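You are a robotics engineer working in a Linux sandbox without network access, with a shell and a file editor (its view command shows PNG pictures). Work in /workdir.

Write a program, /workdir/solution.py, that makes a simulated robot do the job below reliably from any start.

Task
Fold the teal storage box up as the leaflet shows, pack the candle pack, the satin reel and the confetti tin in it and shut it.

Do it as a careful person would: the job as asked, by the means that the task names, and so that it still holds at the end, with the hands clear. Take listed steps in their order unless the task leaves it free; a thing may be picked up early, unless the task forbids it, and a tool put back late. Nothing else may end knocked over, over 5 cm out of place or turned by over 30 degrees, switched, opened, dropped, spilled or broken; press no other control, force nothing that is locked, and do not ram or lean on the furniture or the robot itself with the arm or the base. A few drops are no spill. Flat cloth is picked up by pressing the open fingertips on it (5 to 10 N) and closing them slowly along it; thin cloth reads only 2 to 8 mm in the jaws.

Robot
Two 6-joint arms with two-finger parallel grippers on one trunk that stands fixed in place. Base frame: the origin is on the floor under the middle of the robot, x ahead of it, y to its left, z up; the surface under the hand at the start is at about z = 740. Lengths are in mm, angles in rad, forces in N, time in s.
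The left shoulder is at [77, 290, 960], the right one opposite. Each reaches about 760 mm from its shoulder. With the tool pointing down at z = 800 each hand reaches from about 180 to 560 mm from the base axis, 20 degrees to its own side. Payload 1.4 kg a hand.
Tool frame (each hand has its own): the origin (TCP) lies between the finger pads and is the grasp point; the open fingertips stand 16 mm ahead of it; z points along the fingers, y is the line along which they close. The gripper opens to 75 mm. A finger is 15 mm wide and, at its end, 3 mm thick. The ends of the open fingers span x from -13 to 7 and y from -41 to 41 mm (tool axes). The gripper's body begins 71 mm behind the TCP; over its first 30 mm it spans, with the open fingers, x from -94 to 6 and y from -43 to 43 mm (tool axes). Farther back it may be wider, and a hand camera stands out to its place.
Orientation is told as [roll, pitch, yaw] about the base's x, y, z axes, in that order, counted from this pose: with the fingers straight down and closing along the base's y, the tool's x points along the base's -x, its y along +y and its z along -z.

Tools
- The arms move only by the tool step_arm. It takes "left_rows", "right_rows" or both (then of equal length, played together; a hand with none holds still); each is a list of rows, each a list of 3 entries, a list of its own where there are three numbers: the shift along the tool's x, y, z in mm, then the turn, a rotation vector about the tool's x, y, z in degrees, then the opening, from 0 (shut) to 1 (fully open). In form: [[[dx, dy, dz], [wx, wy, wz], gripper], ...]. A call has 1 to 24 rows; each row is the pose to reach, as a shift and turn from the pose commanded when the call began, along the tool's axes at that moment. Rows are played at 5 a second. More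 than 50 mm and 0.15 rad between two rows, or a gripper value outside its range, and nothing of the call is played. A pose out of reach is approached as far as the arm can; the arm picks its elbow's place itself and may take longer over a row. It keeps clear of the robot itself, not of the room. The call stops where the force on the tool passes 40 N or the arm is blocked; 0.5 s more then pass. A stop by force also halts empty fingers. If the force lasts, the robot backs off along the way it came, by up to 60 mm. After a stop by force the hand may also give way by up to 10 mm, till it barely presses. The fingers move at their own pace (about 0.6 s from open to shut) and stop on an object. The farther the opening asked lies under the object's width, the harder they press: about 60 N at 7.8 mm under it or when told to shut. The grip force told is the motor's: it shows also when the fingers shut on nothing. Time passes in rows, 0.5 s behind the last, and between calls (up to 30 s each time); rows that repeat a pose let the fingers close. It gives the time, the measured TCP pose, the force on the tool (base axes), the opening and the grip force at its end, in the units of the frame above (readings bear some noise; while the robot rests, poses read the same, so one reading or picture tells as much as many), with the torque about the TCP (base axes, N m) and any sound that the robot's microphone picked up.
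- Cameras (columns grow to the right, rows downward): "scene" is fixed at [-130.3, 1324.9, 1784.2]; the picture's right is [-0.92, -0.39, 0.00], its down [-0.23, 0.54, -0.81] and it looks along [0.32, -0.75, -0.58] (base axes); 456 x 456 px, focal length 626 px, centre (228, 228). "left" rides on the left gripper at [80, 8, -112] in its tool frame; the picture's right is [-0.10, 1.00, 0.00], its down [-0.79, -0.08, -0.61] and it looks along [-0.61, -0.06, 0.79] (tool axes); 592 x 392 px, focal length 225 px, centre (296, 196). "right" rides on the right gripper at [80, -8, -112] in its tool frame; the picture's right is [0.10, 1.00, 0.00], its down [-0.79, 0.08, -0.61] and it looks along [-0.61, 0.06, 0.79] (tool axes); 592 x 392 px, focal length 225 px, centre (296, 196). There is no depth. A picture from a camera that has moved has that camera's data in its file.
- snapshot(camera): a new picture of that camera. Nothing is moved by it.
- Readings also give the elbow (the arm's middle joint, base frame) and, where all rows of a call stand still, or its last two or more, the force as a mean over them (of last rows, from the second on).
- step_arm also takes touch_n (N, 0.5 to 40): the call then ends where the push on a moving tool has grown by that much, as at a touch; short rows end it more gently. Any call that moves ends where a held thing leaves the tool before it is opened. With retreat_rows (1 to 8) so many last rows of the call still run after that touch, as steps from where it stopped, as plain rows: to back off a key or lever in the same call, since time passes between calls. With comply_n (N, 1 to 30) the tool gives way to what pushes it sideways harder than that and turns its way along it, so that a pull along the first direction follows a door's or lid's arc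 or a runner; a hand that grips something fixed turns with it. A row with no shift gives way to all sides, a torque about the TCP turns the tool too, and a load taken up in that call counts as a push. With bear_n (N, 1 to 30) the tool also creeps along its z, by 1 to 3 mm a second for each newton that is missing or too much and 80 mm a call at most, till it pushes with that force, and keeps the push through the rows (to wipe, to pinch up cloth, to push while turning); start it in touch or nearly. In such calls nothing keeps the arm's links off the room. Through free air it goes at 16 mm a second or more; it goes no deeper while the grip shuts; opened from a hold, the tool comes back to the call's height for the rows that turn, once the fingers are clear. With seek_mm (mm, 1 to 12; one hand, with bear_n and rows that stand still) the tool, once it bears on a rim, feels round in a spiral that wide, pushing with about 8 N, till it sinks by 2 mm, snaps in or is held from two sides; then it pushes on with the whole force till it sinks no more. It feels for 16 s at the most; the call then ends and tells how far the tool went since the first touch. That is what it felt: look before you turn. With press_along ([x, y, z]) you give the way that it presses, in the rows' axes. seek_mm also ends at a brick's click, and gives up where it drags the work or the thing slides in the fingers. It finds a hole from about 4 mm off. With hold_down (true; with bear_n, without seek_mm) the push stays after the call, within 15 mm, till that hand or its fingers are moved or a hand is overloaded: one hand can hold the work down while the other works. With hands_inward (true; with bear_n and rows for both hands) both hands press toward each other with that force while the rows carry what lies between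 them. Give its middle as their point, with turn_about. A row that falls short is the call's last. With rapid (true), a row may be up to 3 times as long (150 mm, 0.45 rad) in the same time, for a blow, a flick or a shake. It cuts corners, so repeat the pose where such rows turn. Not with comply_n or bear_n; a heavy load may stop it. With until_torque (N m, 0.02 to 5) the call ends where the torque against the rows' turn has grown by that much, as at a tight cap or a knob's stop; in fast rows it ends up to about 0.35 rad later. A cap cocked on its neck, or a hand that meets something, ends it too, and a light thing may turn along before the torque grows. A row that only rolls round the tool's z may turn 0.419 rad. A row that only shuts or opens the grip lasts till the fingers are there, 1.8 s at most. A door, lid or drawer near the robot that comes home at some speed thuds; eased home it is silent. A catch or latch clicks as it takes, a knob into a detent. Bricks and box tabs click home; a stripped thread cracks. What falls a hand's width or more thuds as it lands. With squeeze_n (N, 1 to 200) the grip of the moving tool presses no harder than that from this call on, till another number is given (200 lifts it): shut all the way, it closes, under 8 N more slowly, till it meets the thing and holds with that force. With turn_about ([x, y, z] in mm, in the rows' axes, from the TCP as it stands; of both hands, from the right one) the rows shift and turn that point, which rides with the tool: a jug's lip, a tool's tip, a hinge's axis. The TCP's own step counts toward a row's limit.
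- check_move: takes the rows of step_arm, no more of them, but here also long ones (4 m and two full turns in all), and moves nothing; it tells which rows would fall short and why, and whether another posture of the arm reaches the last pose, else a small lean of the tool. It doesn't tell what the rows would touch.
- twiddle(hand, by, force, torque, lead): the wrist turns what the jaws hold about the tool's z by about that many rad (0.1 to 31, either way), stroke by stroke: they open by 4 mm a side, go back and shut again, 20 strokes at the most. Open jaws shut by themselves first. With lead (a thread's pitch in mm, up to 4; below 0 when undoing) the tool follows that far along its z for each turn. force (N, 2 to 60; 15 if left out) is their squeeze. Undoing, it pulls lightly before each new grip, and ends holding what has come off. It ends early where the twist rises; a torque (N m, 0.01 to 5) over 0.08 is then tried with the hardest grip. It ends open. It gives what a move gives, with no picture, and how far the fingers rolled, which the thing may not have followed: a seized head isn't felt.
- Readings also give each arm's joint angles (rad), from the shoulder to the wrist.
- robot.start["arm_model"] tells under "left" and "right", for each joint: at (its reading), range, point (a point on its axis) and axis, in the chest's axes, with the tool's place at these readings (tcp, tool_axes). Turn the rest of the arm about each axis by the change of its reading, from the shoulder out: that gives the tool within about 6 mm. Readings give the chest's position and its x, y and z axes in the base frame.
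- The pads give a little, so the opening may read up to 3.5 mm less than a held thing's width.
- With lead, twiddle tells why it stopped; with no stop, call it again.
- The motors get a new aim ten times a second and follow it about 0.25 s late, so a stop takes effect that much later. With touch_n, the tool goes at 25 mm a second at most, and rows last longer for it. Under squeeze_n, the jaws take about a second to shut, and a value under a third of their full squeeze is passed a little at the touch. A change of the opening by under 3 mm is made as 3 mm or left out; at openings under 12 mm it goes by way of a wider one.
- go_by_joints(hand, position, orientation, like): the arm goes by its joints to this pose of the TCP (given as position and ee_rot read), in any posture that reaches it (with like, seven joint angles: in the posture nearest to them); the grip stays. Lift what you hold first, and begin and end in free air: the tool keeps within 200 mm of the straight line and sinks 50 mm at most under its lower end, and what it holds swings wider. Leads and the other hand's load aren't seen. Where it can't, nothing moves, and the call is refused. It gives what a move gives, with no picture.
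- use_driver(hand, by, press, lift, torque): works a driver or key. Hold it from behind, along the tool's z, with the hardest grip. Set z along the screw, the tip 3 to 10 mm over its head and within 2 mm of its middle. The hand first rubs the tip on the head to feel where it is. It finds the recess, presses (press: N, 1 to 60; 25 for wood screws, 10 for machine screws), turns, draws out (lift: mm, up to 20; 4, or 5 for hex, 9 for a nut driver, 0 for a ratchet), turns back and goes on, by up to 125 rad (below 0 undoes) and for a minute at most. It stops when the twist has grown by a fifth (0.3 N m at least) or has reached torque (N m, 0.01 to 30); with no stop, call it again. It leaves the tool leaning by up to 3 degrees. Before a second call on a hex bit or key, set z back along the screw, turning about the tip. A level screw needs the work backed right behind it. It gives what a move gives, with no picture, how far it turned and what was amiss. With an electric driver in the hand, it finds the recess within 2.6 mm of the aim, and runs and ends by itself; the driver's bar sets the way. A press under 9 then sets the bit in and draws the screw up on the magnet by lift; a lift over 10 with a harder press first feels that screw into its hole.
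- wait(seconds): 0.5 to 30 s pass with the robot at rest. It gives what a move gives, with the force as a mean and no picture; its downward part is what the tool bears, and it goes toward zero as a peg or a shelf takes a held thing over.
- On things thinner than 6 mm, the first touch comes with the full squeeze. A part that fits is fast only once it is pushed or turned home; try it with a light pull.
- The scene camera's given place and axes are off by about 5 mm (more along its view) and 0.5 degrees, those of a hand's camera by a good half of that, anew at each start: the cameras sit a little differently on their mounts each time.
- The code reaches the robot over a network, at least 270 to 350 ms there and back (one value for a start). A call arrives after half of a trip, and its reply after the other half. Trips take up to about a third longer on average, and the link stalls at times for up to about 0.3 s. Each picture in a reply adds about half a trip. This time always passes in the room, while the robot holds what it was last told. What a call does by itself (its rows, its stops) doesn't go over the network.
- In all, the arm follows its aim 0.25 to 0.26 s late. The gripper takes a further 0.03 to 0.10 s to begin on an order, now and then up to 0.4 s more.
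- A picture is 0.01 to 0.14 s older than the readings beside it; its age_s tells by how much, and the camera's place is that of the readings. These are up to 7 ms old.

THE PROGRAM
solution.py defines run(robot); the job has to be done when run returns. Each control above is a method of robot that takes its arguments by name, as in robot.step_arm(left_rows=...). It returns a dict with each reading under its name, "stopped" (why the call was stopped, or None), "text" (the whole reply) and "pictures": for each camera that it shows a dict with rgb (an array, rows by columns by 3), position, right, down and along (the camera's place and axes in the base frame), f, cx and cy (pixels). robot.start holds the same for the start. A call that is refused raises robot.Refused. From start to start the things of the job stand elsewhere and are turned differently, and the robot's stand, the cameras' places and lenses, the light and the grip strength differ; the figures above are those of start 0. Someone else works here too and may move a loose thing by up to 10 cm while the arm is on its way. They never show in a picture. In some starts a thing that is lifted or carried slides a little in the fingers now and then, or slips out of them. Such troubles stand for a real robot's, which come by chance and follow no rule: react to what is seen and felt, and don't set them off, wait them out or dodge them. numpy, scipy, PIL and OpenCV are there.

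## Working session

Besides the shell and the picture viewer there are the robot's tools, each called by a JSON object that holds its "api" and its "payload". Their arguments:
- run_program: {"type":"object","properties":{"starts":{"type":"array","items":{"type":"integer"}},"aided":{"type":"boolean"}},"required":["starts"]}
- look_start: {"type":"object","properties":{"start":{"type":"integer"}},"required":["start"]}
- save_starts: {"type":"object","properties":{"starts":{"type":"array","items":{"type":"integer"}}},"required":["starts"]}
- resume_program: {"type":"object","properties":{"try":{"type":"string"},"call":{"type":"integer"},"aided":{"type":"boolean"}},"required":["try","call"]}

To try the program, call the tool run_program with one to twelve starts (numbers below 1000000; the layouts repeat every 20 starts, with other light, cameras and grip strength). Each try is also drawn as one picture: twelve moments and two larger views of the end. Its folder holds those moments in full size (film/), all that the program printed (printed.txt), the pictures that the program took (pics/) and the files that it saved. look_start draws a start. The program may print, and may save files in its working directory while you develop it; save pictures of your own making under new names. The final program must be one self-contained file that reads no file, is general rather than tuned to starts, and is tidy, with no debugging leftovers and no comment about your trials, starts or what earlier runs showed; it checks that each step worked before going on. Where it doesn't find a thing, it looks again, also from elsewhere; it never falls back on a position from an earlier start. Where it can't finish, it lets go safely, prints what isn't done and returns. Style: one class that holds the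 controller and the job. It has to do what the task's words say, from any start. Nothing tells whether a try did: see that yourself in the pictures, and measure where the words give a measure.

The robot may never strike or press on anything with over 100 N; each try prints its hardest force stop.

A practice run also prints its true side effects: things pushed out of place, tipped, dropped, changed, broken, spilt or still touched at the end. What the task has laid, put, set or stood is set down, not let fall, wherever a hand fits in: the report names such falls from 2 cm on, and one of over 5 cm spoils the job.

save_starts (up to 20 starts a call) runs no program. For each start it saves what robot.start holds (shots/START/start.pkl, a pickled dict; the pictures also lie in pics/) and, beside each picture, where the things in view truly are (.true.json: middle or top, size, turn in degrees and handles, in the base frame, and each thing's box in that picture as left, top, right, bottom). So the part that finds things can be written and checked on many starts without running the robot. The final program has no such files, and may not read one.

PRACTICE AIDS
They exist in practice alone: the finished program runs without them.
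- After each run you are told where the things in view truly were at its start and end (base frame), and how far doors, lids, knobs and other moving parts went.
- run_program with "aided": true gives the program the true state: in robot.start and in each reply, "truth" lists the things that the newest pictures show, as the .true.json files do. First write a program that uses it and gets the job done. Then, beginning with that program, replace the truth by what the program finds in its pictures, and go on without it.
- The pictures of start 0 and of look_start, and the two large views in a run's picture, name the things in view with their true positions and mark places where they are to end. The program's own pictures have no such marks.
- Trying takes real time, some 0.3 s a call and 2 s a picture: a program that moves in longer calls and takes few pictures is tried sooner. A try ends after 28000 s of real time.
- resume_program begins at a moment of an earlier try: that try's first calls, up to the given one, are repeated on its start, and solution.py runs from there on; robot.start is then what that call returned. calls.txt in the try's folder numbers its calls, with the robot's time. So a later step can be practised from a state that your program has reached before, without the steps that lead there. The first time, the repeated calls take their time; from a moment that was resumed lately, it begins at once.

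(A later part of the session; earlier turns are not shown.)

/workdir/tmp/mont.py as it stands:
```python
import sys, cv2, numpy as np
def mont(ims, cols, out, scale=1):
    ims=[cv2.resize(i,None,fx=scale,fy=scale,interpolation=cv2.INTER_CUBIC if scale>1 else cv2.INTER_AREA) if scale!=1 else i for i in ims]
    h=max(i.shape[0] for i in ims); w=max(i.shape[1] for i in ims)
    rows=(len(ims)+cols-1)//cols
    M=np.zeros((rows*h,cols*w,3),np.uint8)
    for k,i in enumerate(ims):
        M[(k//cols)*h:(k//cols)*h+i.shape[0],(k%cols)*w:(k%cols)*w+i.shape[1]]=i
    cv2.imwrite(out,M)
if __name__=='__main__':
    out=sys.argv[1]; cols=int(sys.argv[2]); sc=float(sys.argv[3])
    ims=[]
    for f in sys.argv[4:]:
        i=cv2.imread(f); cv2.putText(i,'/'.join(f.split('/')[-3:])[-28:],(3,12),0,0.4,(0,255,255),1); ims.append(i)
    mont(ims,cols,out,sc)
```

View /workdir/tmp/a.png

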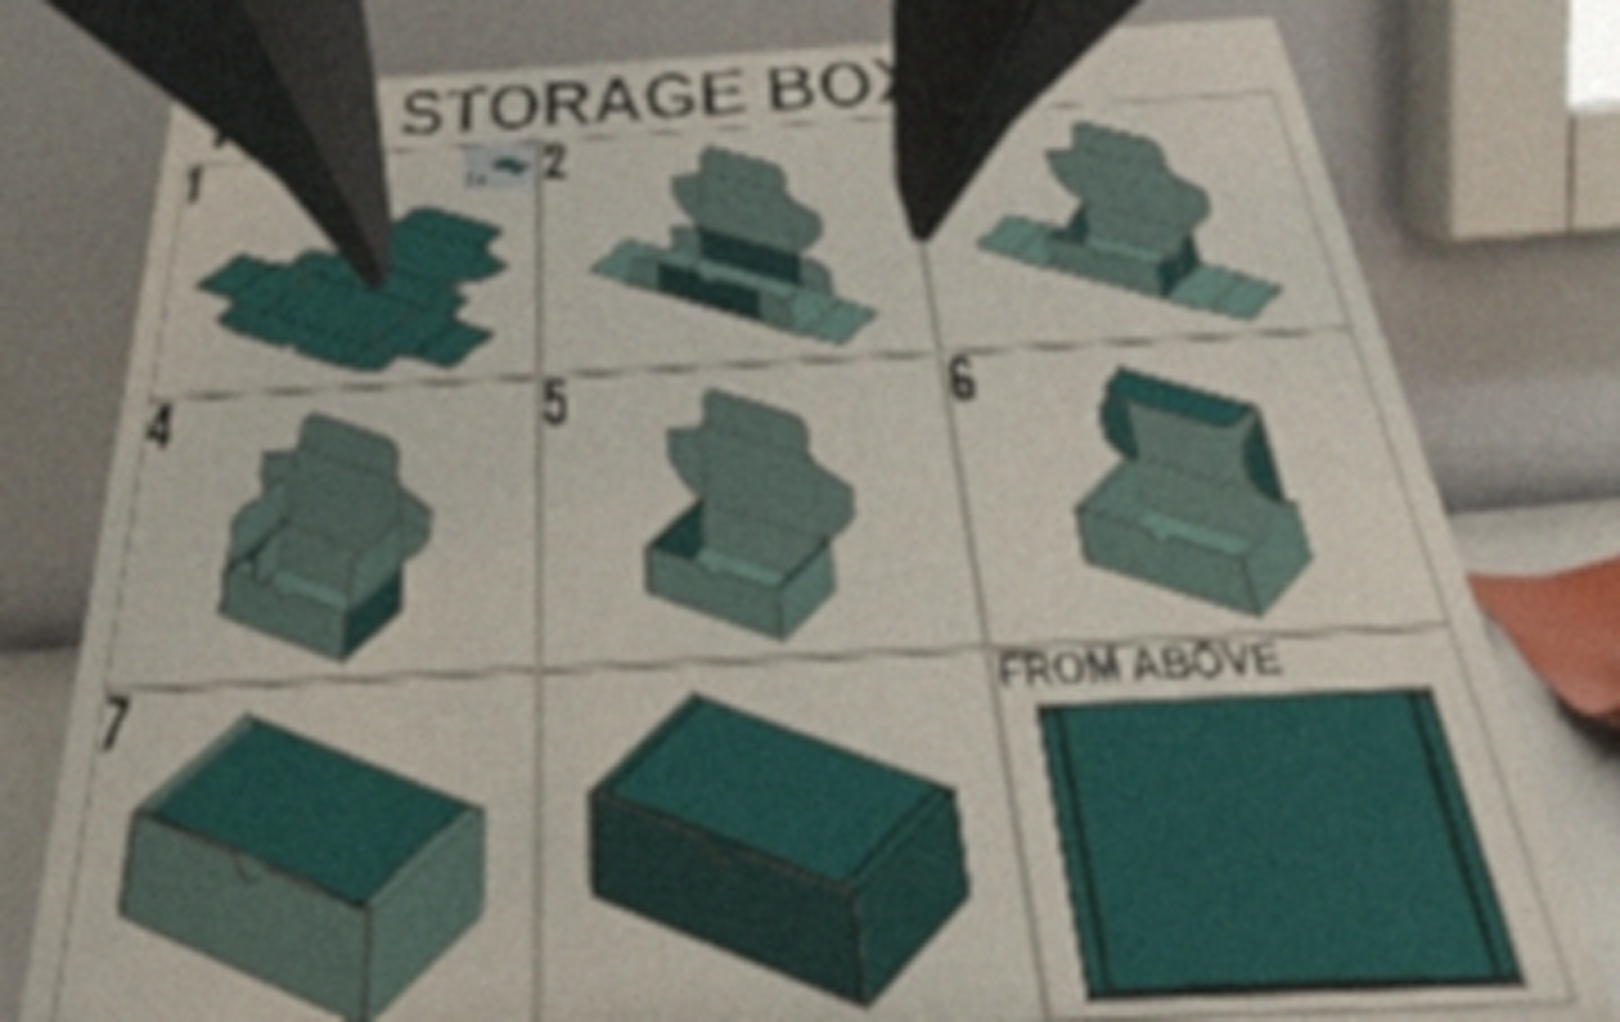

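View /workdir/tmp/b.png

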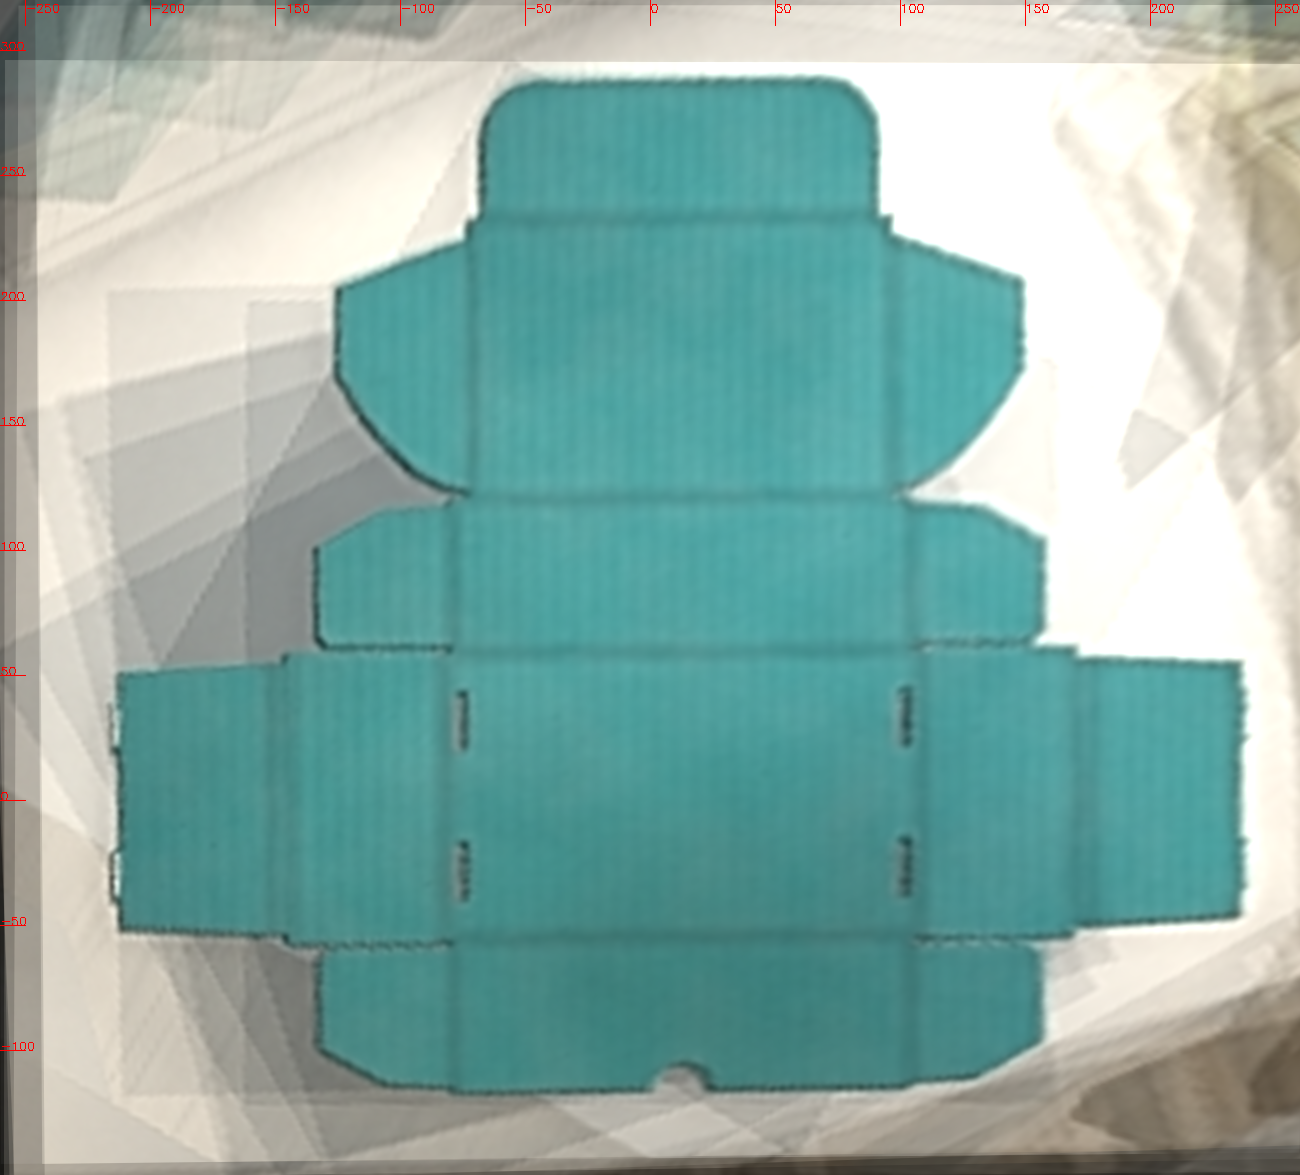

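```bash
mkdir -p /workdir/dev && cd /workdir && cat > dev/base0.py <<'E'
import numpy as np, json, time, pickle, cv2
from scipy.spatial.transform import Rotation as Rot
R0=np.diag([-1.,1,-1])
HANDS=('left','right')
J=[0,1,3,4,5,6]
def rpy(r): return Rot.from_euler('xyz',r).as_matrix()@R0
def rv(w): return cv2.Rodrigues(np.asarray(w,float))[0]
def lg(R): return Rot.from_matrix(R).as_rotvec()
def T(R=np.eye(3),p=(0,0,0)):
    M=np.eye(4); M[:3,:3]=R; M[:3,3]=p; return M
def inv(M): return T(M[:3,:3].T,-M[:3,:3].T@M[:3,3])
def about(w,p):
    R=rv(w); p=np.asarray(p,float); return T(R,p-R@p)
class Arm:
    def __init__(s,start,h):
        m=start['arm_model'][h]; c=np.array(start['chest position'])
        s.at=np.array(m['at'])[J]; s.rng=np.array(m['range'])[J]
        s.pt=np.array(m['point'])[J]+c; s.ax=np.array(m['axis'])[J]; s.ax/=np.linalg.norm(s.ax,axis=1)[:,None]
        s.T0=T(Rot.from_matrix(np.array(m['tool_axes']).T).as_matrix(),np.array(m['tcp'])+c)
    def fk(s,q,full=False):
        M=np.eye(4); P=[];A=[]
        for i in range(6):
            P.append(M[:3,:3]@s.pt[i]+M[:3,3]); A.append(M[:3,:3]@s.ax[i])
            M=M@about(s.ax[i]*(q[i]-s.at[i]),s.pt[i])
        M=M@s.T0
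        if not full: return M
        P=np.array(P);A=np.array(A)
        return M,np.vstack([np.cross(A,M[:3,3]-P).T,A.T]),P,A
    def ik(s,G,q=None):
        q=s.at.copy() if q is None else q.copy()
        W=np.array([1,1,1,200,200,200.])
        for i in range(60):
            M,Jm,_,_=s.fk(q,True)
            e=np.r_[G[:3,3]-M[:3,3],lg(G[:3,:3]@M[:3,:3].T)]*W
            if np.linalg.norm(e)<0.05: break
            A=Jm*W[:,None]
            d=np.linalg.solve(A.T@A+25*np.eye(6),A.T@e)
            q=np.clip(q+d*min(1,0.4/np.abs(d).max()),s.rng[:,0],s.rng[:,1])
        return q,np.linalg.norm(e)
def ori(head,tilt,roll=0):
    """fingers lean by tilt toward heading; degrees"""
    return rv([0,0,np.radians(head)])@rv([0,-np.radians(tilt),0])@R0@rv([0,0,np.radians(roll)])
class C:
    def __init__(s,robot):
        s.r=robot; s.last=robot.start; s.log=[]
        s.cmd={h:s.meas(h) for h in HANDS}; s.g={h:1.0 for h in HANDS}
    def meas(s,h): return T(rpy(s.last[h+'_ee_rot']),s.last[h+'_position'])
    def go(s,h,G,g=None,v=40,hold=0,**k):
        if g is not None: s.g[h]=g
        D=inv(s.cmd[h])@G; w=lg(D[:3,:3]); d=D[:3,3]
        n=int(max(np.linalg.norm(d)/v,np.linalg.norm(w)/0.14))+1
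        rows=[[list(d*(i+1)/n),list(np.degrees(w)*(i+1)/n),s.g[h]] for i in range(n)]
        rows+=[rows[-1]]*hold
        s.last=s.r.step_arm(**{h+'_rows':rows},**k); s.cmd[h]=G
        if 'reach' in s.last['text'] or s.last['stopped']: print('!!',s.last['stopped'],[l for l in s.last['text'].split('\n') if 'reach' in l])
    def snap(s,cam):
        r=s.r.snapshot(camera=cam)
        s.log.append(dict(cam=cam,pic=r['pictures'][cam],read={k:v for k,v in s.last.items() if k!='pictures'},cmd=dict(s.cmd),truth=r.get('truth'),keys=list(r)))
E
cat > tmp/plan1.py <<'E'
import sys; sys.path.insert(0,'dev')
from base0 import *
st=pickle.load(open('shots/2/start.pkl','rb'))
rng=np.random.default_rng(0)
out={}
for h in HANDS:
    a=Arm(st,h); L=[]; prev=a.T0
    while len(L)<26:
        head=rng.uniform(-110,40) if h=='left' else rng.uniform(0,130)
        R=rv([0,0,np.radians(head)])@rv([rng.uniform(-.5,.5),0,0])@ori(0,rng.uniform(-15,45))
        tgt=np.array([420,170,740])+np.r_[rng.uniform(-70,70,2),0]
        p=tgt-R@np.array([-0.25,0,0.97])*rng.uniform(70,220)
        if p[2]<785: continue
        G=T(R,p); D=inv(prev)@G; ok=np.linalg.norm(lg(D[:3,:3]))<1.6
        for f in np.linspace(0.2,1,5):
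            q,e=a.ik(prev@T(rv(lg(D[:3,:3])*f),D[:3,3]*f))
            if e>0.1 or min((q-a.rng[:,0]).min(),(a.rng[:,1]-q).min())<0.06 or q[2]<0.5: ok=False;break
        if ok: L.append(G.round(6).tolist()); prev=G
    out[h]=L
json.dump(out,open('tmp/poses.json','w'))
E
python3 tmp/plan1.py; (cat dev/base0.py; echo "POSES=$(cat tmp/poses.json)"; cat <<'E'
def run(robot):
    import os
    print(os.getcwd())
    c=C(robot)
    for h in HANDS:
        c.snap(h)
        for i,G in enumerate(POSES[h]):
            c.go(h,np.array(G),g=[0,0,1,0.5][i%4],hold=2); c.snap(h)
        if h=='left': c.go(h,T(ori(-10,10),[300,430,950]))
    c.go('right',T(ori(0,0),[380,-40,880]),g=1)
    c.go('left',T(ori(-90,75),[380,90,900]),g=1); c.snap('left')
    c.go('right',T(ori(0,0),[380,-40,880]),g=0,hold=4); c.snap('left')
    c.go('right',T(ori(90,0),[380,-70,880]),g=0); c.snap('left')
    c.go('right',T(ori(90,0),[380,-70,880]),g=1,hold=4); c.snap('left')
    pickle.dump((robot.start,c.log),open('log.pkl','wb'))
E
) > solution.py
```

```text
(no output)
```

{"api": "run_program", "payload": {"starts": [2,3], "aided": true}}

```text
start 2: the program ran to its end; ended at 182 s after 116 calls; force stops 0; side effects: none; picture: runs/004_start2/film.png
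truly, at the start (base frame, mm): teal storage box middle [401.0, 171.0, 741.0], turned -90.0 degrees; candle pack middle [532.0, -176.0, 753.0], turned -81.0 degrees; teal storage box inside top [405.0, 171.0, 743.0], turned -90.0 degrees; satin reel middle [438.0, -186.0, 754.0], turned -94.0 degrees; confetti tin middle [358.0, -194.0, 754.0], turned -74.0 degrees; teal storage box front wall middle [314.0, 170.0, 741.0], turned to 0.0 degrees (shut 90.0, open 0.0); teal storage box right front ear middle [316.0, 55.0, 741.0], turned to -0.0 degrees (shut 90.0, open 0.0); teal storage box right outer wall middle [402.0, 47.0, 741.0], turned to -0.0 degrees (shut 90.0, open 0.0); teal storage box right wall top middle [402.0, 13.0, 741.0], turned to 0.0 degrees (shut 90.0, open 0.0); teal storage box left front ear middle [315.0, 285.0, 741.0], turned to -0.0 degrees (shut 90.0, open 0.0); teal storage box right inner wall middle [402.0, -21.0, 741.0], turned to 0.0 degrees (shut 90.0, open 0.0); teal storage box back wall middle [488.0, 171.0, 741.0], turned to -0.0 degrees (shut 90.0, open 0.0); teal storage box right back ear middle [487.0, 56.0, 741.0], turned to 0.0 degrees (shut 90.0, open 0.0); teal storage box left outer wall middle [400.0, 295.0, 741.0], turned to -0.0 degrees (shut 90.0, open 0.0); parts tray middle [453.0, -184.0, 745.0], turned -84.0 degrees; teal storage box left wall top middle [400.0, 328.0, 741.0], turned to 0.0 degrees (shut 90.0, open 0.0)
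truly, at the end (base frame, mm): teal storage box middle [401.0, 171.0, 741.0], turned -90.0 degrees; candle pack middle [532.0, -176.0, 753.0], turned -81.0 degrees; teal storage box inside top [405.0, 171.0, 743.0], turned -90.0 degrees; satin reel middle [438.0, -186.0, 754.0], turned -94.0 degrees; confetti tin middle [358.0, -194.0, 754.0], turned -74.0 degrees; teal storage box right inner wall middle [402.0, -21.0, 741.0], turned to 0.0 degrees (shut 90.0, open 0.0); teal storage box right wall top middle [402.0, 13.0, 741.0], turned to 0.0 degrees (shut 90.0, open 0.0); teal storage box right outer wall middle [402.0, 47.0, 741.0], turned to -0.0 degrees (shut 90.0, open 0.0); parts tray middle [453.0, -184.0, 745.0], turned -84.0 degrees; teal storage box right front ear middle [316.0, 55.0, 741.0], turned to -0.0 degrees (shut 90.0, open 0.0); teal storage box front wall middle [314.0, 170.0, 741.0], turned to 0.0 degrees (shut 90.0, open 0.0); teal storage box right back ear middle [487.0, 56.0, 741.0], turned to 0.0 degrees (shut 90.0, open 0.0); teal storage box back wall middle [488.0, 171.0, 741.0], turned to -0.0 degrees (shut 90.0, open 0.0); teal storage box right lid wing middle [575.0, 67.0, 741.0], turned to 0.0 degrees (shut 90.0, open 0.0); teal storage box left outer wall middle [400.0, 295.0, 741.0], turned to -0.0 degrees (shut 90.0, open 0.0); teal storage box lid middle [573.0, 172.0, 741.0], turned to -0.0 degrees (shut 90.0, open 0.0)
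truly, parts that move: teal storage box front wall turns from 90 (shut) to 0 (open) degrees: 0 at the start, 0 to 0 on the way, 0 at the end; teal storage box right front ear turns from 90 (shut) to 0 (open) degrees: -0 at the start, -0 to -0 on the way, -0 at the end; teal storage box right outer wall turns from 90 (shut) to 0 (open) degrees: -0 at the start, -0 to -0 on the way, -0 at the end; teal storage box right wall top turns from 90 (shut) to 0 (open) degrees: 0 at the start, 0 to 0 on the way, 0 at the end; teal storage box left front ear turns from 90 (shut) to 0 (open) degrees: -0 at the start, -0 to -0 on the way, -0 at the end; teal storage box right inner wall turns from 90 (shut) to 0 (open) degrees: 0 at the start, 0 to 0 on the way, 0 at the end; teal storage box back wall turns from 90 (shut) to 0 (open) degrees: -0 at the start, -0 to -0 on the way, -0 at the end; teal storage box right back ear turns from 90 (shut) to 0 (open) degrees: 0 at the start, 0 to 0 on the way, 0 at the end
/workdir/runs/004_start2
!! None ["left hand out of reach, approached as far as the arm can: row 3 (row 3: the arm would meet the robot's body; short by 13.0 mm and 0.087 rad)"]
!! None ["left hand out of reach, approached as far as the arm can: row 9 (row 9: the arm would meet the robot's body; short by 6.0 mm and 0.052 rad)"]
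!! None ['left hand out of reach, approached as far as the arm can: row 10 (row 10: joint 4 at its end (1 is at the shoulder); short by 5.0 mm and 0.052 rad)']
!! None ["left hand out of reach, approached as far as the arm can: row 7 (row 7: the arm would meet the robot's body; short by 6.0 mm and 0.087 rad)"]

start 3: the program ran to its end; ended at 175 s after 116 calls; force stops 0; side effects: none; picture: runs/004_start3/film.png
truly, at the start (base frame, mm): teal storage box middle [381.0, 170.0, 741.0], turned -90.0 degrees; candle pack middle [518.0, -145.0, 753.0], turned -75.0 degrees; teal storage box inside top [385.0, 170.0, 743.0], turned -90.0 degrees; satin reel middle [425.0, -164.0, 754.0], turned -88.0 degrees; confetti tin middle [347.0, -181.0, 754.0], turned -68.0 degrees; teal storage box right inner wall middle [381.0, -21.0, 741.0], turned to 0.0 degrees (shut 90.0, open 0.0); teal storage box front wall middle [294.0, 170.0, 741.0], turned to 0.0 degrees (shut 90.0, open 0.0); parts tray middle [440.0, -161.0, 745.0], turned -78.0 degrees; teal storage box right wall top middle [381.0, 12.0, 741.0], turned to 0.0 degrees (shut 90.0, open 0.0); teal storage box right front ear middle [296.0, 55.0, 741.0], turned to -0.0 degrees (shut 90.0, open 0.0); teal storage box left front ear middle [295.0, 285.0, 741.0], turned to -0.0 degrees (shut 90.0, open 0.0); teal storage box right outer wall middle [381.0, 46.0, 741.0], turned to -0.0 degrees (shut 90.0, open 0.0); teal storage box left outer wall middle [381.0, 294.0, 741.0], turned to -0.0 degrees (shut 90.0, open 0.0); teal storage box back wall middle [468.0, 170.0, 741.0], turned to -0.0 degrees (shut 90.0, open 0.0); teal storage box left wall top middle [381.0, 328.0, 741.0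], turned to 0.0 degrees (shut 90.0, open 0.0); teal storage box right back ear middle [467.0, 55.0, 741.0], turned to 0.0 degrees (shut 90.0, open 0.0)
truly, at the end (base frame, mm): teal storage box middle [381.0, 170.0, 741.0], turned -90.0 degrees; candle pack middle [518.0, -145.0, 753.0], turned -75.0 degrees; teal storage box inside top [385.0, 170.0, 743.0], turned -90.0 degrees; satin reel middle [425.0, -164.0, 754.0], turned -88.0 degrees; confetti tin middle [347.0, -181.0, 754.0], turned -68.0 degrees; teal storage box right inner wall middle [381.0, -21.0, 741.0], turned to 0.0 degrees (shut 90.0, open 0.0); teal storage box right wall top middle [381.0, 12.0, 741.0], turned to 0.0 degrees (shut 90.0, open 0.0); parts tray middle [440.0, -161.0, 745.0], turned -78.0 degrees; teal storage box right outer wall middle [381.0, 46.0, 741.0], turned to -0.0 degrees (shut 90.0, open 0.0); teal storage box right back ear middle [467.0, 55.0, 741.0], turned to 0.0 degrees (shut 90.0, open 0.0); teal storage box back wall middle [468.0, 170.0, 741.0], turned to -0.0 degrees (shut 90.0, open 0.0); teal storage box right front ear middle [296.0, 55.0, 741.0], turned to -0.0 degrees (shut 90.0, open 0.0); teal storage box front wall middle [294.0, 170.0, 741.0], turned to 0.0 degrees (shut 90.0, open 0.0); teal storage box right lid wing middle [554.0, 66.0, 741.0], turned to 0.0 degrees (shut 90.0, open 0.0); teal storage box lid middle [554.0, 170.0, 741.0], turned to -0.0 degrees (shut 90.0, open 0.0); teal storage box left outer wall middle [381.0, 294.0, 741.0], turned to -0.0 degrees (shut 90.0, open 0.0)
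truly, parts that move: teal storage box right inner wall turns from 90 (shut) to 0 (open) degrees: 0 at the start, 0 to 0 on the way, 0 at the end; teal storage box front wall turns from 90 (shut) to 0 (open) degrees: 0 at the start, 0 to 0 on the way, 0 at the end; teal storage box right wall top turns from 90 (shut) to 0 (open) degrees: 0 at the start, 0 to 0 on the way, 0 at the end; teal storage box right front ear turns from 90 (shut) to 0 (open) degrees: -0 at the start, -0 to -0 on the way, -0 at the end; teal storage box left front ear turns from 90 (shut) to 0 (open) degrees: -0 at the start, -0 to -0 on the way, -0 at the end; teal storage box right outer wall turns from 90 (shut) to 0 (open) degrees: -0 at the start, -0 to -0 on the way, -0 at the end; teal storage box left outer wall turns from 90 (shut) to 0 (open) degrees: -0 at the start, -0 to -0 on the way, -0 at the end; teal storage box back wall turns from 90 (shut) to 0 (open) degrees: -0 at the start, -0 to -0 on the way, -0 at the end
/workdir/runs/004_start3
!! None ["left hand out of reach, approached as far as the arm can: row 3 (row 3: the arm would meet the robot's body; short by 11.0 mm and 0.087 rad)"]
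!! None ["left hand out of reach, approached as far as the arm can: row 9 (row 9: the arm would meet the robot's body; short by 8.0 mm and 0.07 rad)"]
!! None ['left hand out of reach, approached as far as the arm can: row 10 (row 10: joint 4 at its end (1 is at the shoulder); short by 7.0 mm and 0.07 rad)']
!! None ["left hand out of reach, approached as far as the arm can: row 7 (row 7: the arm would meet the robot's body; short by 8.0 mm and 0.122 rad)"]
```

```bash
cd /workdir; python3 - <<'E'
import cv2,sys,pickle,numpy as np
sys.path[:0]=['tmp','dev']
from mont import mont
from base0 import *
np.set_printoptions(precision=1,suppress=True,linewidth=200)
st,log=pickle.load(open('runs/004_start2/log.pkl','rb'))
print(log[0]['keys'],list(log[3]['read']))
mont([cv2.rotate(l['pic']['rgb'][...,::-1],cv2.ROTATE_180) for l in log[-4:]],2,'tmp/a.png',1.3)
A={h:Arm(st,h) for h in HANDS}
for l in log[:6]+log[27:45]:
    h=l['cam']; r=l['read']; M=T(rpy(r[h+'_ee_rot']),r[h+'_position']); q=np.array(r[h+'_joint angles'])[J]
    F=A[h].fk(q); p=l['pic']; Cm=T(np.array([p['right'],p['down'],p['along']]).T,p['position'])
    qc,_=A[h].ik(l['cmd'][h],q)
    print(h,'cmd err',M[:3,3]-l['cmd'][h][:3,3],(q-qc)*1000,'fk',F[:3,3]-M[:3,3],'cam',(inv(M)@Cm)[:3,3],r[h+'_contact_force'],r[h+'_finger_gap'])
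E
```

```text
['stopped', 'text', 'taken', 'truth', 'pictures'] ['stopped', 'text', 'time_s', 'left_position', 'left_ee_rot', 'left_contact_force', 'left_torque', 'left_finger_gap', 'left_gripper_force', 'left_joint angles', 'left_elbow', 'left hand out of reach, approached as far as the arm can', 'right_position', 'right_ee_rot', 'right_contact_force', 'right_torque', 'right_finger_gap', 'right_gripper_force', 'right_joint angles', 'right_elbow', "left joints allow a turn about the tool's z of", 'chest position', 'chest axes', 'truth']
left cmd err [0. 0. 0.] [ 1.1 -0.7 -0.7  0.7  1.  -0.9] fk [-0.1 -0.1  0.3] cam [  79.6    7.5 -112.4] [0.7, 0.5, 0.1] 74.9
left cmd err [ 0.8 -4.3  6. ] [  6.8 -15.4  -5.3   9.1  -4.7  10.9] fk [ 0.4 -0.3  0.4] cam [  79.4    8.1 -112.1] [-1.3, -0.3, 1.8] 0.0
left cmd err [3.7 0.4 2.2] [  4.3   2.8 -12.8   1.7   7.7  -5.1] fk [ 0.  -0.1  0.8] cam [  79.4    7.2 -112.2] [2.1, -1.7, 0.2] 0.0
left cmd err [-62.6  -7.8   5.9] [   9.5 -296.4  138.9  228.7   65.8  436.7] fk [-0.   0.1  0.1] cam [  79.5    7.5 -111.9] [-4.8, 0.3, -0.1] 74.9
left cmd err [-39.7  32.2   3.5] [-198.1 -115.4  277.1  -58.7 -258.   113.8] fk [-0.1 -0.   0.1] cam [  80.     7.  -112.3] [-3.9, 0.0, 0.4] 37.7
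left cmd err [-41.9 -25.3  25.2] [ 118.7 -260.4 -153.8  613.8   62.1  589.2] fk [-0.2  0.3 -0. ] cam [  79.3    8.2 -111.8] [3.4, -2.7, 0.6] 0.0
right cmd err [0.  0.2 0. ] [ 0.6  0.5 -0.1  1.3  0.8 -0.4] fk [-0.2 -0.3 -0.1] cam [  79.8   -8.1 -112.1] [-0.5, 0.6, -0.8] 74.9
right cmd err [ 3.3 -1.3  4.9] [ -5.6 -11.1  -9.9  16.4   7.3   2.8] fk [0.4 0.1 0.5] cam [  79.7   -8.1 -112.1] [0.1, -0.8, 1.1] 0.0
right cmd err [-1.1 -1.6  2. ] [ -3.4 -17.4  22.8 -16.1  -7.4   4.8] fk [-0.3 -0.1 -0.1] cam [  79.9   -8.2 -112.2] [-3.8, -3.0, 0.1] 0.0
right cmd err [1.7 0.3 8. ] [ -4.7 -17.7  -1.1   4.3  -9.4 -11. ] fk [0.1 0.1 0.4] cam [  79.4   -7.4 -112. ] [0.4, -0.8, 1.7] 74.6
right cmd err [ 0.7 -0.9  4.4] [ -6.2 -22.6  24.4 -15.3 -10.9   2.6] fk [0.3 0.2 0.4] cam [  79.7   -8.  -112.1] [-1.8, -6.0, 0.0] 37.7
right cmd err [ 0.1  0.9 -8.2] [-1.  19.1 -6.5 -6.  -5.1  6.2] fk [-0.3  0.1  0.5] cam [  79.8   -8.2 -112.1] [0.0, 3.6, -1.2] 0.0
right cmd err [5.6 2.9 8.9] [  0.2 -17.  -13.8   7.8   5.8   2. ] fk [0.1 0.  1. ] cam [  79.5   -7.9 -112.4] [0.4, 0.5, 2.0] 0.0
right cmd err [-0.3 -0.   4.3] [ -3.5 -21.5  23.5 -15.1  -5.8   6.7] fk [ 0.7 -0.5  0.5] cam [  80.2   -8.1 -112.4] [-4.2, -5.6, 0.3] 74.6
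right cmd err [-1.9  2.4  7.6] [  2.  -14.2   2.    3.2  -9.9  -3.6] fk [ 0.2 -0.3 -0.1] cam [  79.7   -7.8 -112.2] [-0.5, 1.3, 0.4] 37.7
right cmd err [ 0.1  1.8 -8. ] [  4.5  18.9  -5.2 -10.1   5.9   4.4] fk [0.3 0.3 0.7] cam [  79.7   -7.9 -112.4] [3.4, 2.0, -0.6] 0.0
right cmd err [-1.  -0.3 -5.7] [ 1.5 17.9 -8.6  7.6  2.2 -5.1] fk [ 0.3 -0.1 -0.1] cam [  79.5   -7.7 -111.9] [2.5, 1.4, -1.0] 0.0
right cmd err [1.4 0.9 4.5] [ -3.5 -11.8   4.9  -4.  -10.1   7.7] fk [-0.6  0.1  0.2] cam [  80.    -8.  -112.5] [-4.7, -5.0, -0.5] 74.6
right cmd err [-0.3 -1.3 -6.5] [-4.1 17.4 -9.9  9.3 -8.5 -6.5] fk [0.5 0.4 0.7] cam [  79.8   -8.  -111.9] [1.9, 2.9, -2.4] 37.7
right cmd err [-0.6 -1.5  3.1] [  3.1 -17.6  16.9 -10.1   6.1 -10.6] fk [-0.3  0.7  0.5] cam [  79.5   -7.9 -112. ] [-3.5, -2.7, 0.3] 0.0
right cmd err [ 0.9  0.1 -5.9] [-4.  14.6 -4.  -3.  -6.1  4.9] fk [0.1 0.3 0.9] cam [  80.2   -8.4 -112.3] [0.9, 1.3, -0.6] 0.0
right cmd err [ 0.4 -1.9  3.2] [ -5.1 -14.6  10.1   0.5 -10.7  -6.2] fk [ 0.1 -0.   0.6] cam [  79.2   -8.1 -112.3] [-0.3, -1.0, 1.0] 74.9
right cmd err [-1.2  0.5 -5.9] [ 5.  14.6 -0.4 -6.3  2.7  4.7] fk [-0.7  0.3  0.2] cam [  79.7   -8.3 -112.4] [-0.6, -0.6, -0.7] 38.0
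right cmd err [1.3 0.3 5.6] [ -0.1 -20.6  18.3 -14.7   7.2   8.1] fk [ 0.2 -0.3  0.1] cam [  80.    -7.9 -112.1] [-6.2, -4.6, -0.2] 0.0
```

View /workdir/tmp/a.png

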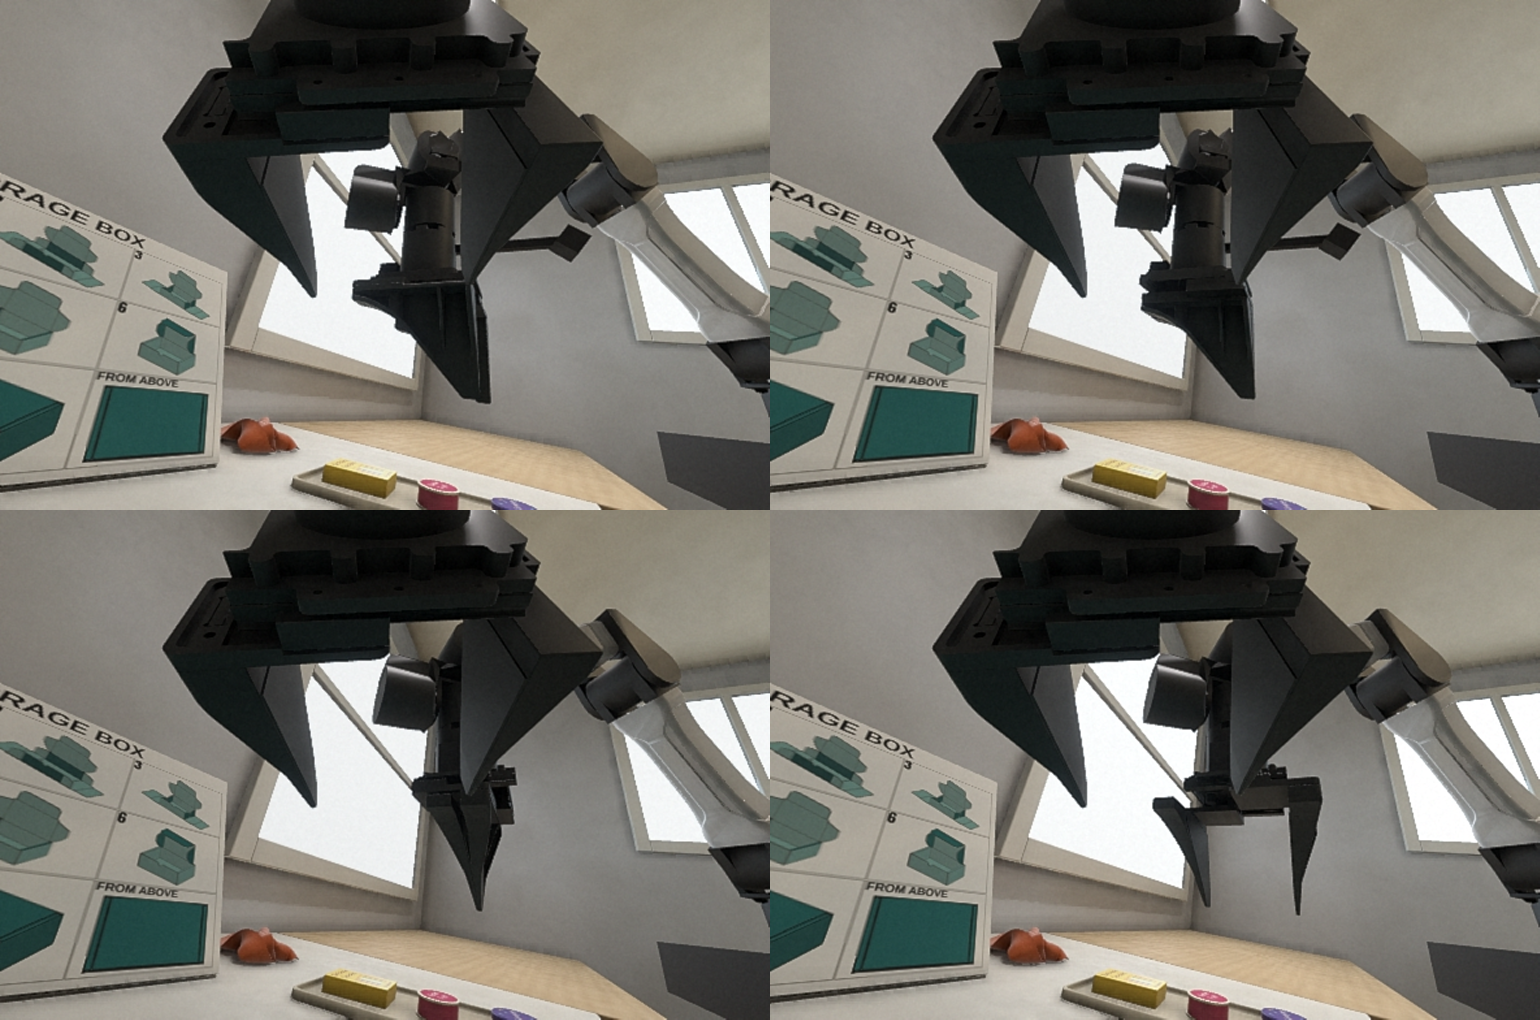

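```bash
cd /workdir; python3 - <<'E'
import cv2,sys,pickle,numpy as np
sys.path[:0]=['tmp','dev']
from mont import mont
ims=[]
for s in (2,3):
    st,log=pickle.load(open(f'runs/004_start{s}/log.pkl','rb'))
    for h in ('left','right'):
        L=sorted([l for l in log[:-4] if l['cam']==h],key=lambda l:l['pic']['position'][2])
        ims.append(cv2.rotate(L[0]['pic']['rgb'][...,::-1],cv2.ROTATE_180)[170:]); print(L[0]['pic']['f'],L[0]['pic']['cx'])
mont(ims,1,'tmp/a.png',2)
E
```

```text
224.7 296.0
224.7 296.0
224.7 296.0
224.7 296.0
```

View /workdir/tmp/a.png

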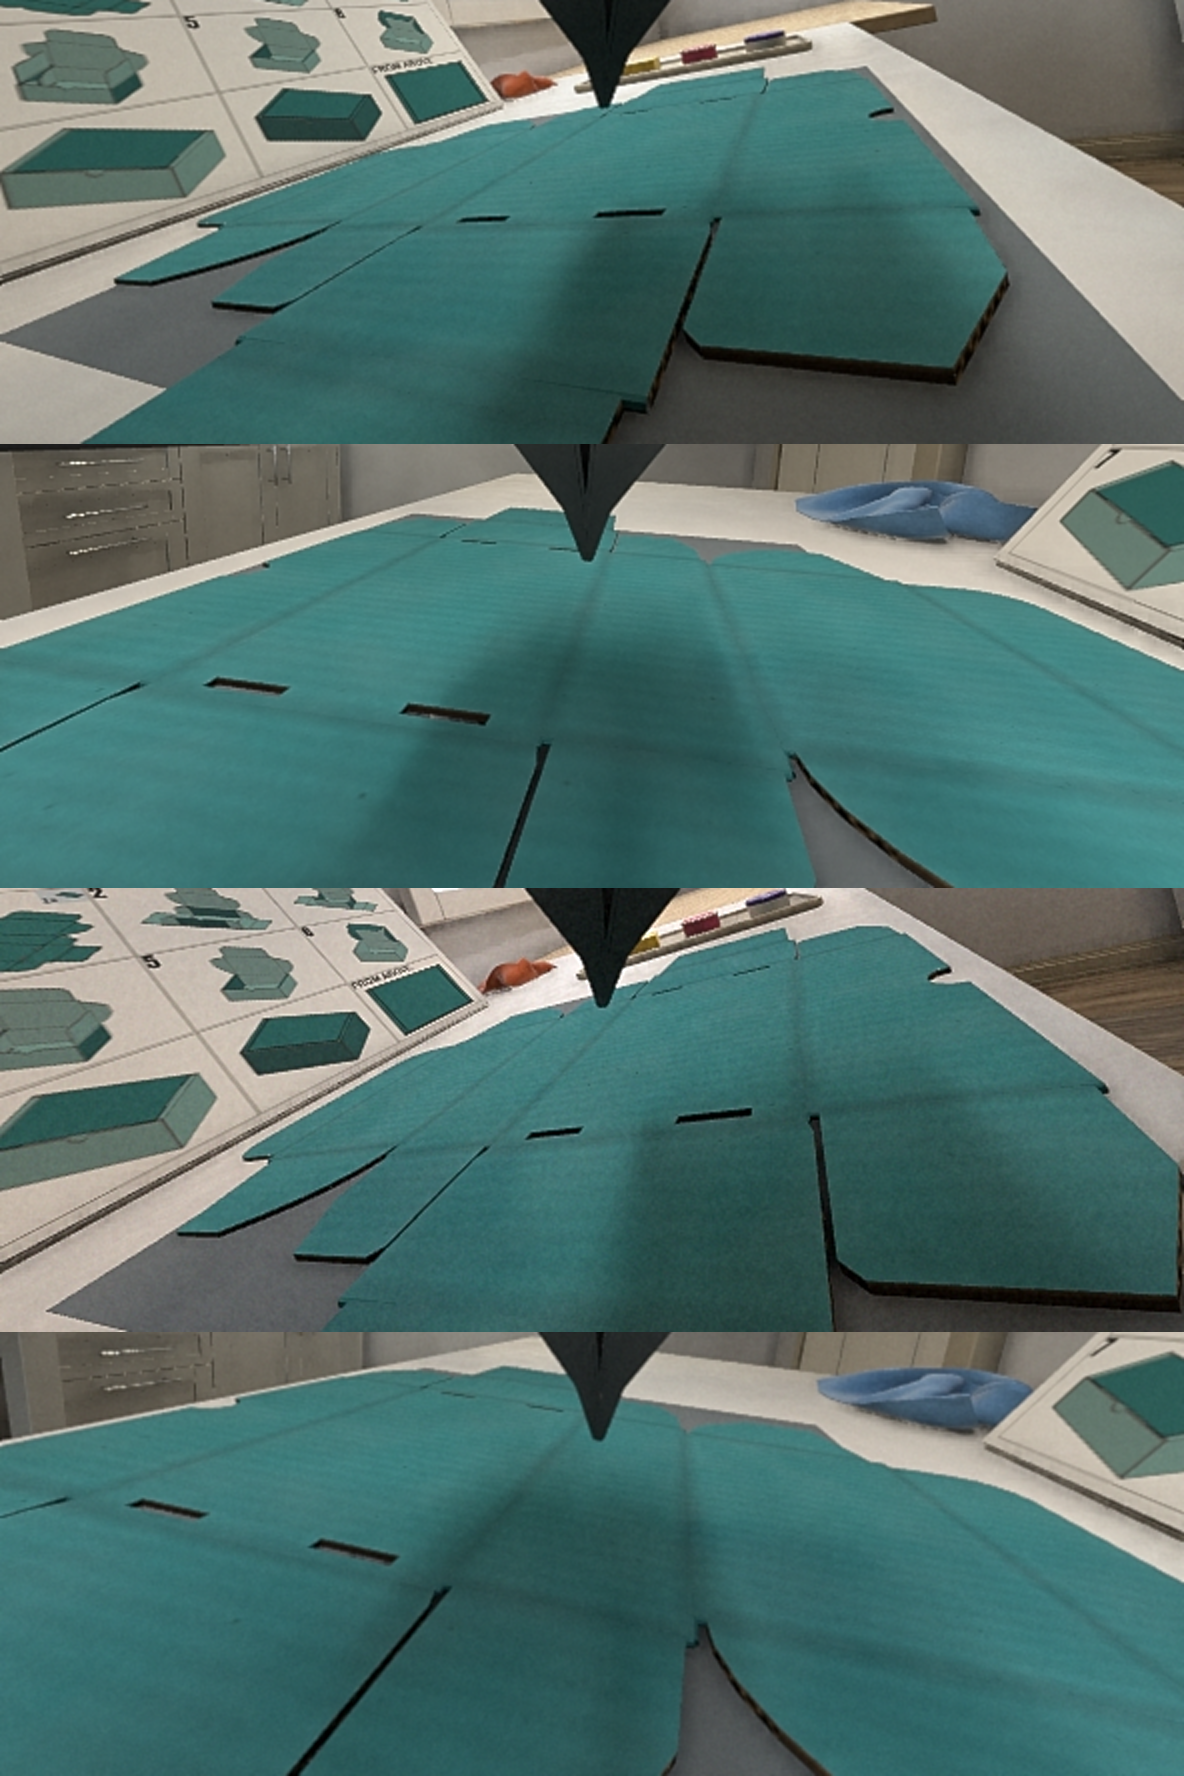

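```bash
cd /workdir; cat > tmp/fing.py <<'E'
import cv2,sys,pickle,numpy as np
sys.path[:0]=['tmp','dev']
from mont import mont
from base0 import *
np.set_printoptions(precision=4,suppress=True,linewidth=200)
ims=[]
for h in HANDS:
    Ms=[];acc=[]
    for s in range(20):
        st=pickle.load(open(f'shots/{s}/start.pkl','rb')); p=st['pictures'][h]
        Cm=T(np.array([p['right'],p['down'],p['along']]).T,p['position'])
        Ms.append(inv(T(rpy(st[h+'_ee_rot']),st[h+'_position']))@Cm); acc.append(p['f'])
    print(h,np.mean(Ms,0),set(acc))
M=np.mean(Ms,0)
st,log=pickle.load(open('runs/004_start2/log.pkl','rb'))
for lo,hi in((70,80),(-1,3)):
    L=[l['pic']['rgb'] for l in log[:-4] if l['cam']=='right' and lo<l['read']['right_finger_gap']<hi]
    im=(255*(np.max(L,0)/255.)**0.6).astype('u1')[...,::-1]
    S=4; im=cv2.resize(im,None,fx=S,fy=S,interpolation=cv2.INTER_CUBIC)
    g=37.5 if lo>5 else 0
    for sg in(-1,1):
        for P in[(6,g,16),(6,g+3,16),(-5,g,16),(6,g,0),(6,g,-30),(6,g,-71),(-94,g,-71)]:
            c=inv(M)@np.array([P[0],sg*P[1],P[2],1]); cv2.circle(im,(int((c[0]/c[2]*224.7+296)*S),int((c[1]/c[2]*224.7+196)*S)),2,(0,0,255),-1)
    ims.append(im[150*S:345*S,90*S:480*S])
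mont(ims,1,'tmp/a.png')
E
python3 tmp/fing.py
```

```text
left [[  -0.0975   -0.7868   -0.6095   80.1089]
 [   0.9952   -0.0772   -0.0596    7.8476]
 [  -0.0002   -0.6124    0.7906 -112.2203]
 [   0.        0.        0.        1.    ]] {224.7}
right [[   0.0975   -0.787    -0.6092   80.0342]
 [   0.9952    0.0772    0.0597   -7.8056]
 [   0.       -0.6121    0.7908 -112.2217]
 [   0.        0.        0.        1.    ]] {224.7}
```

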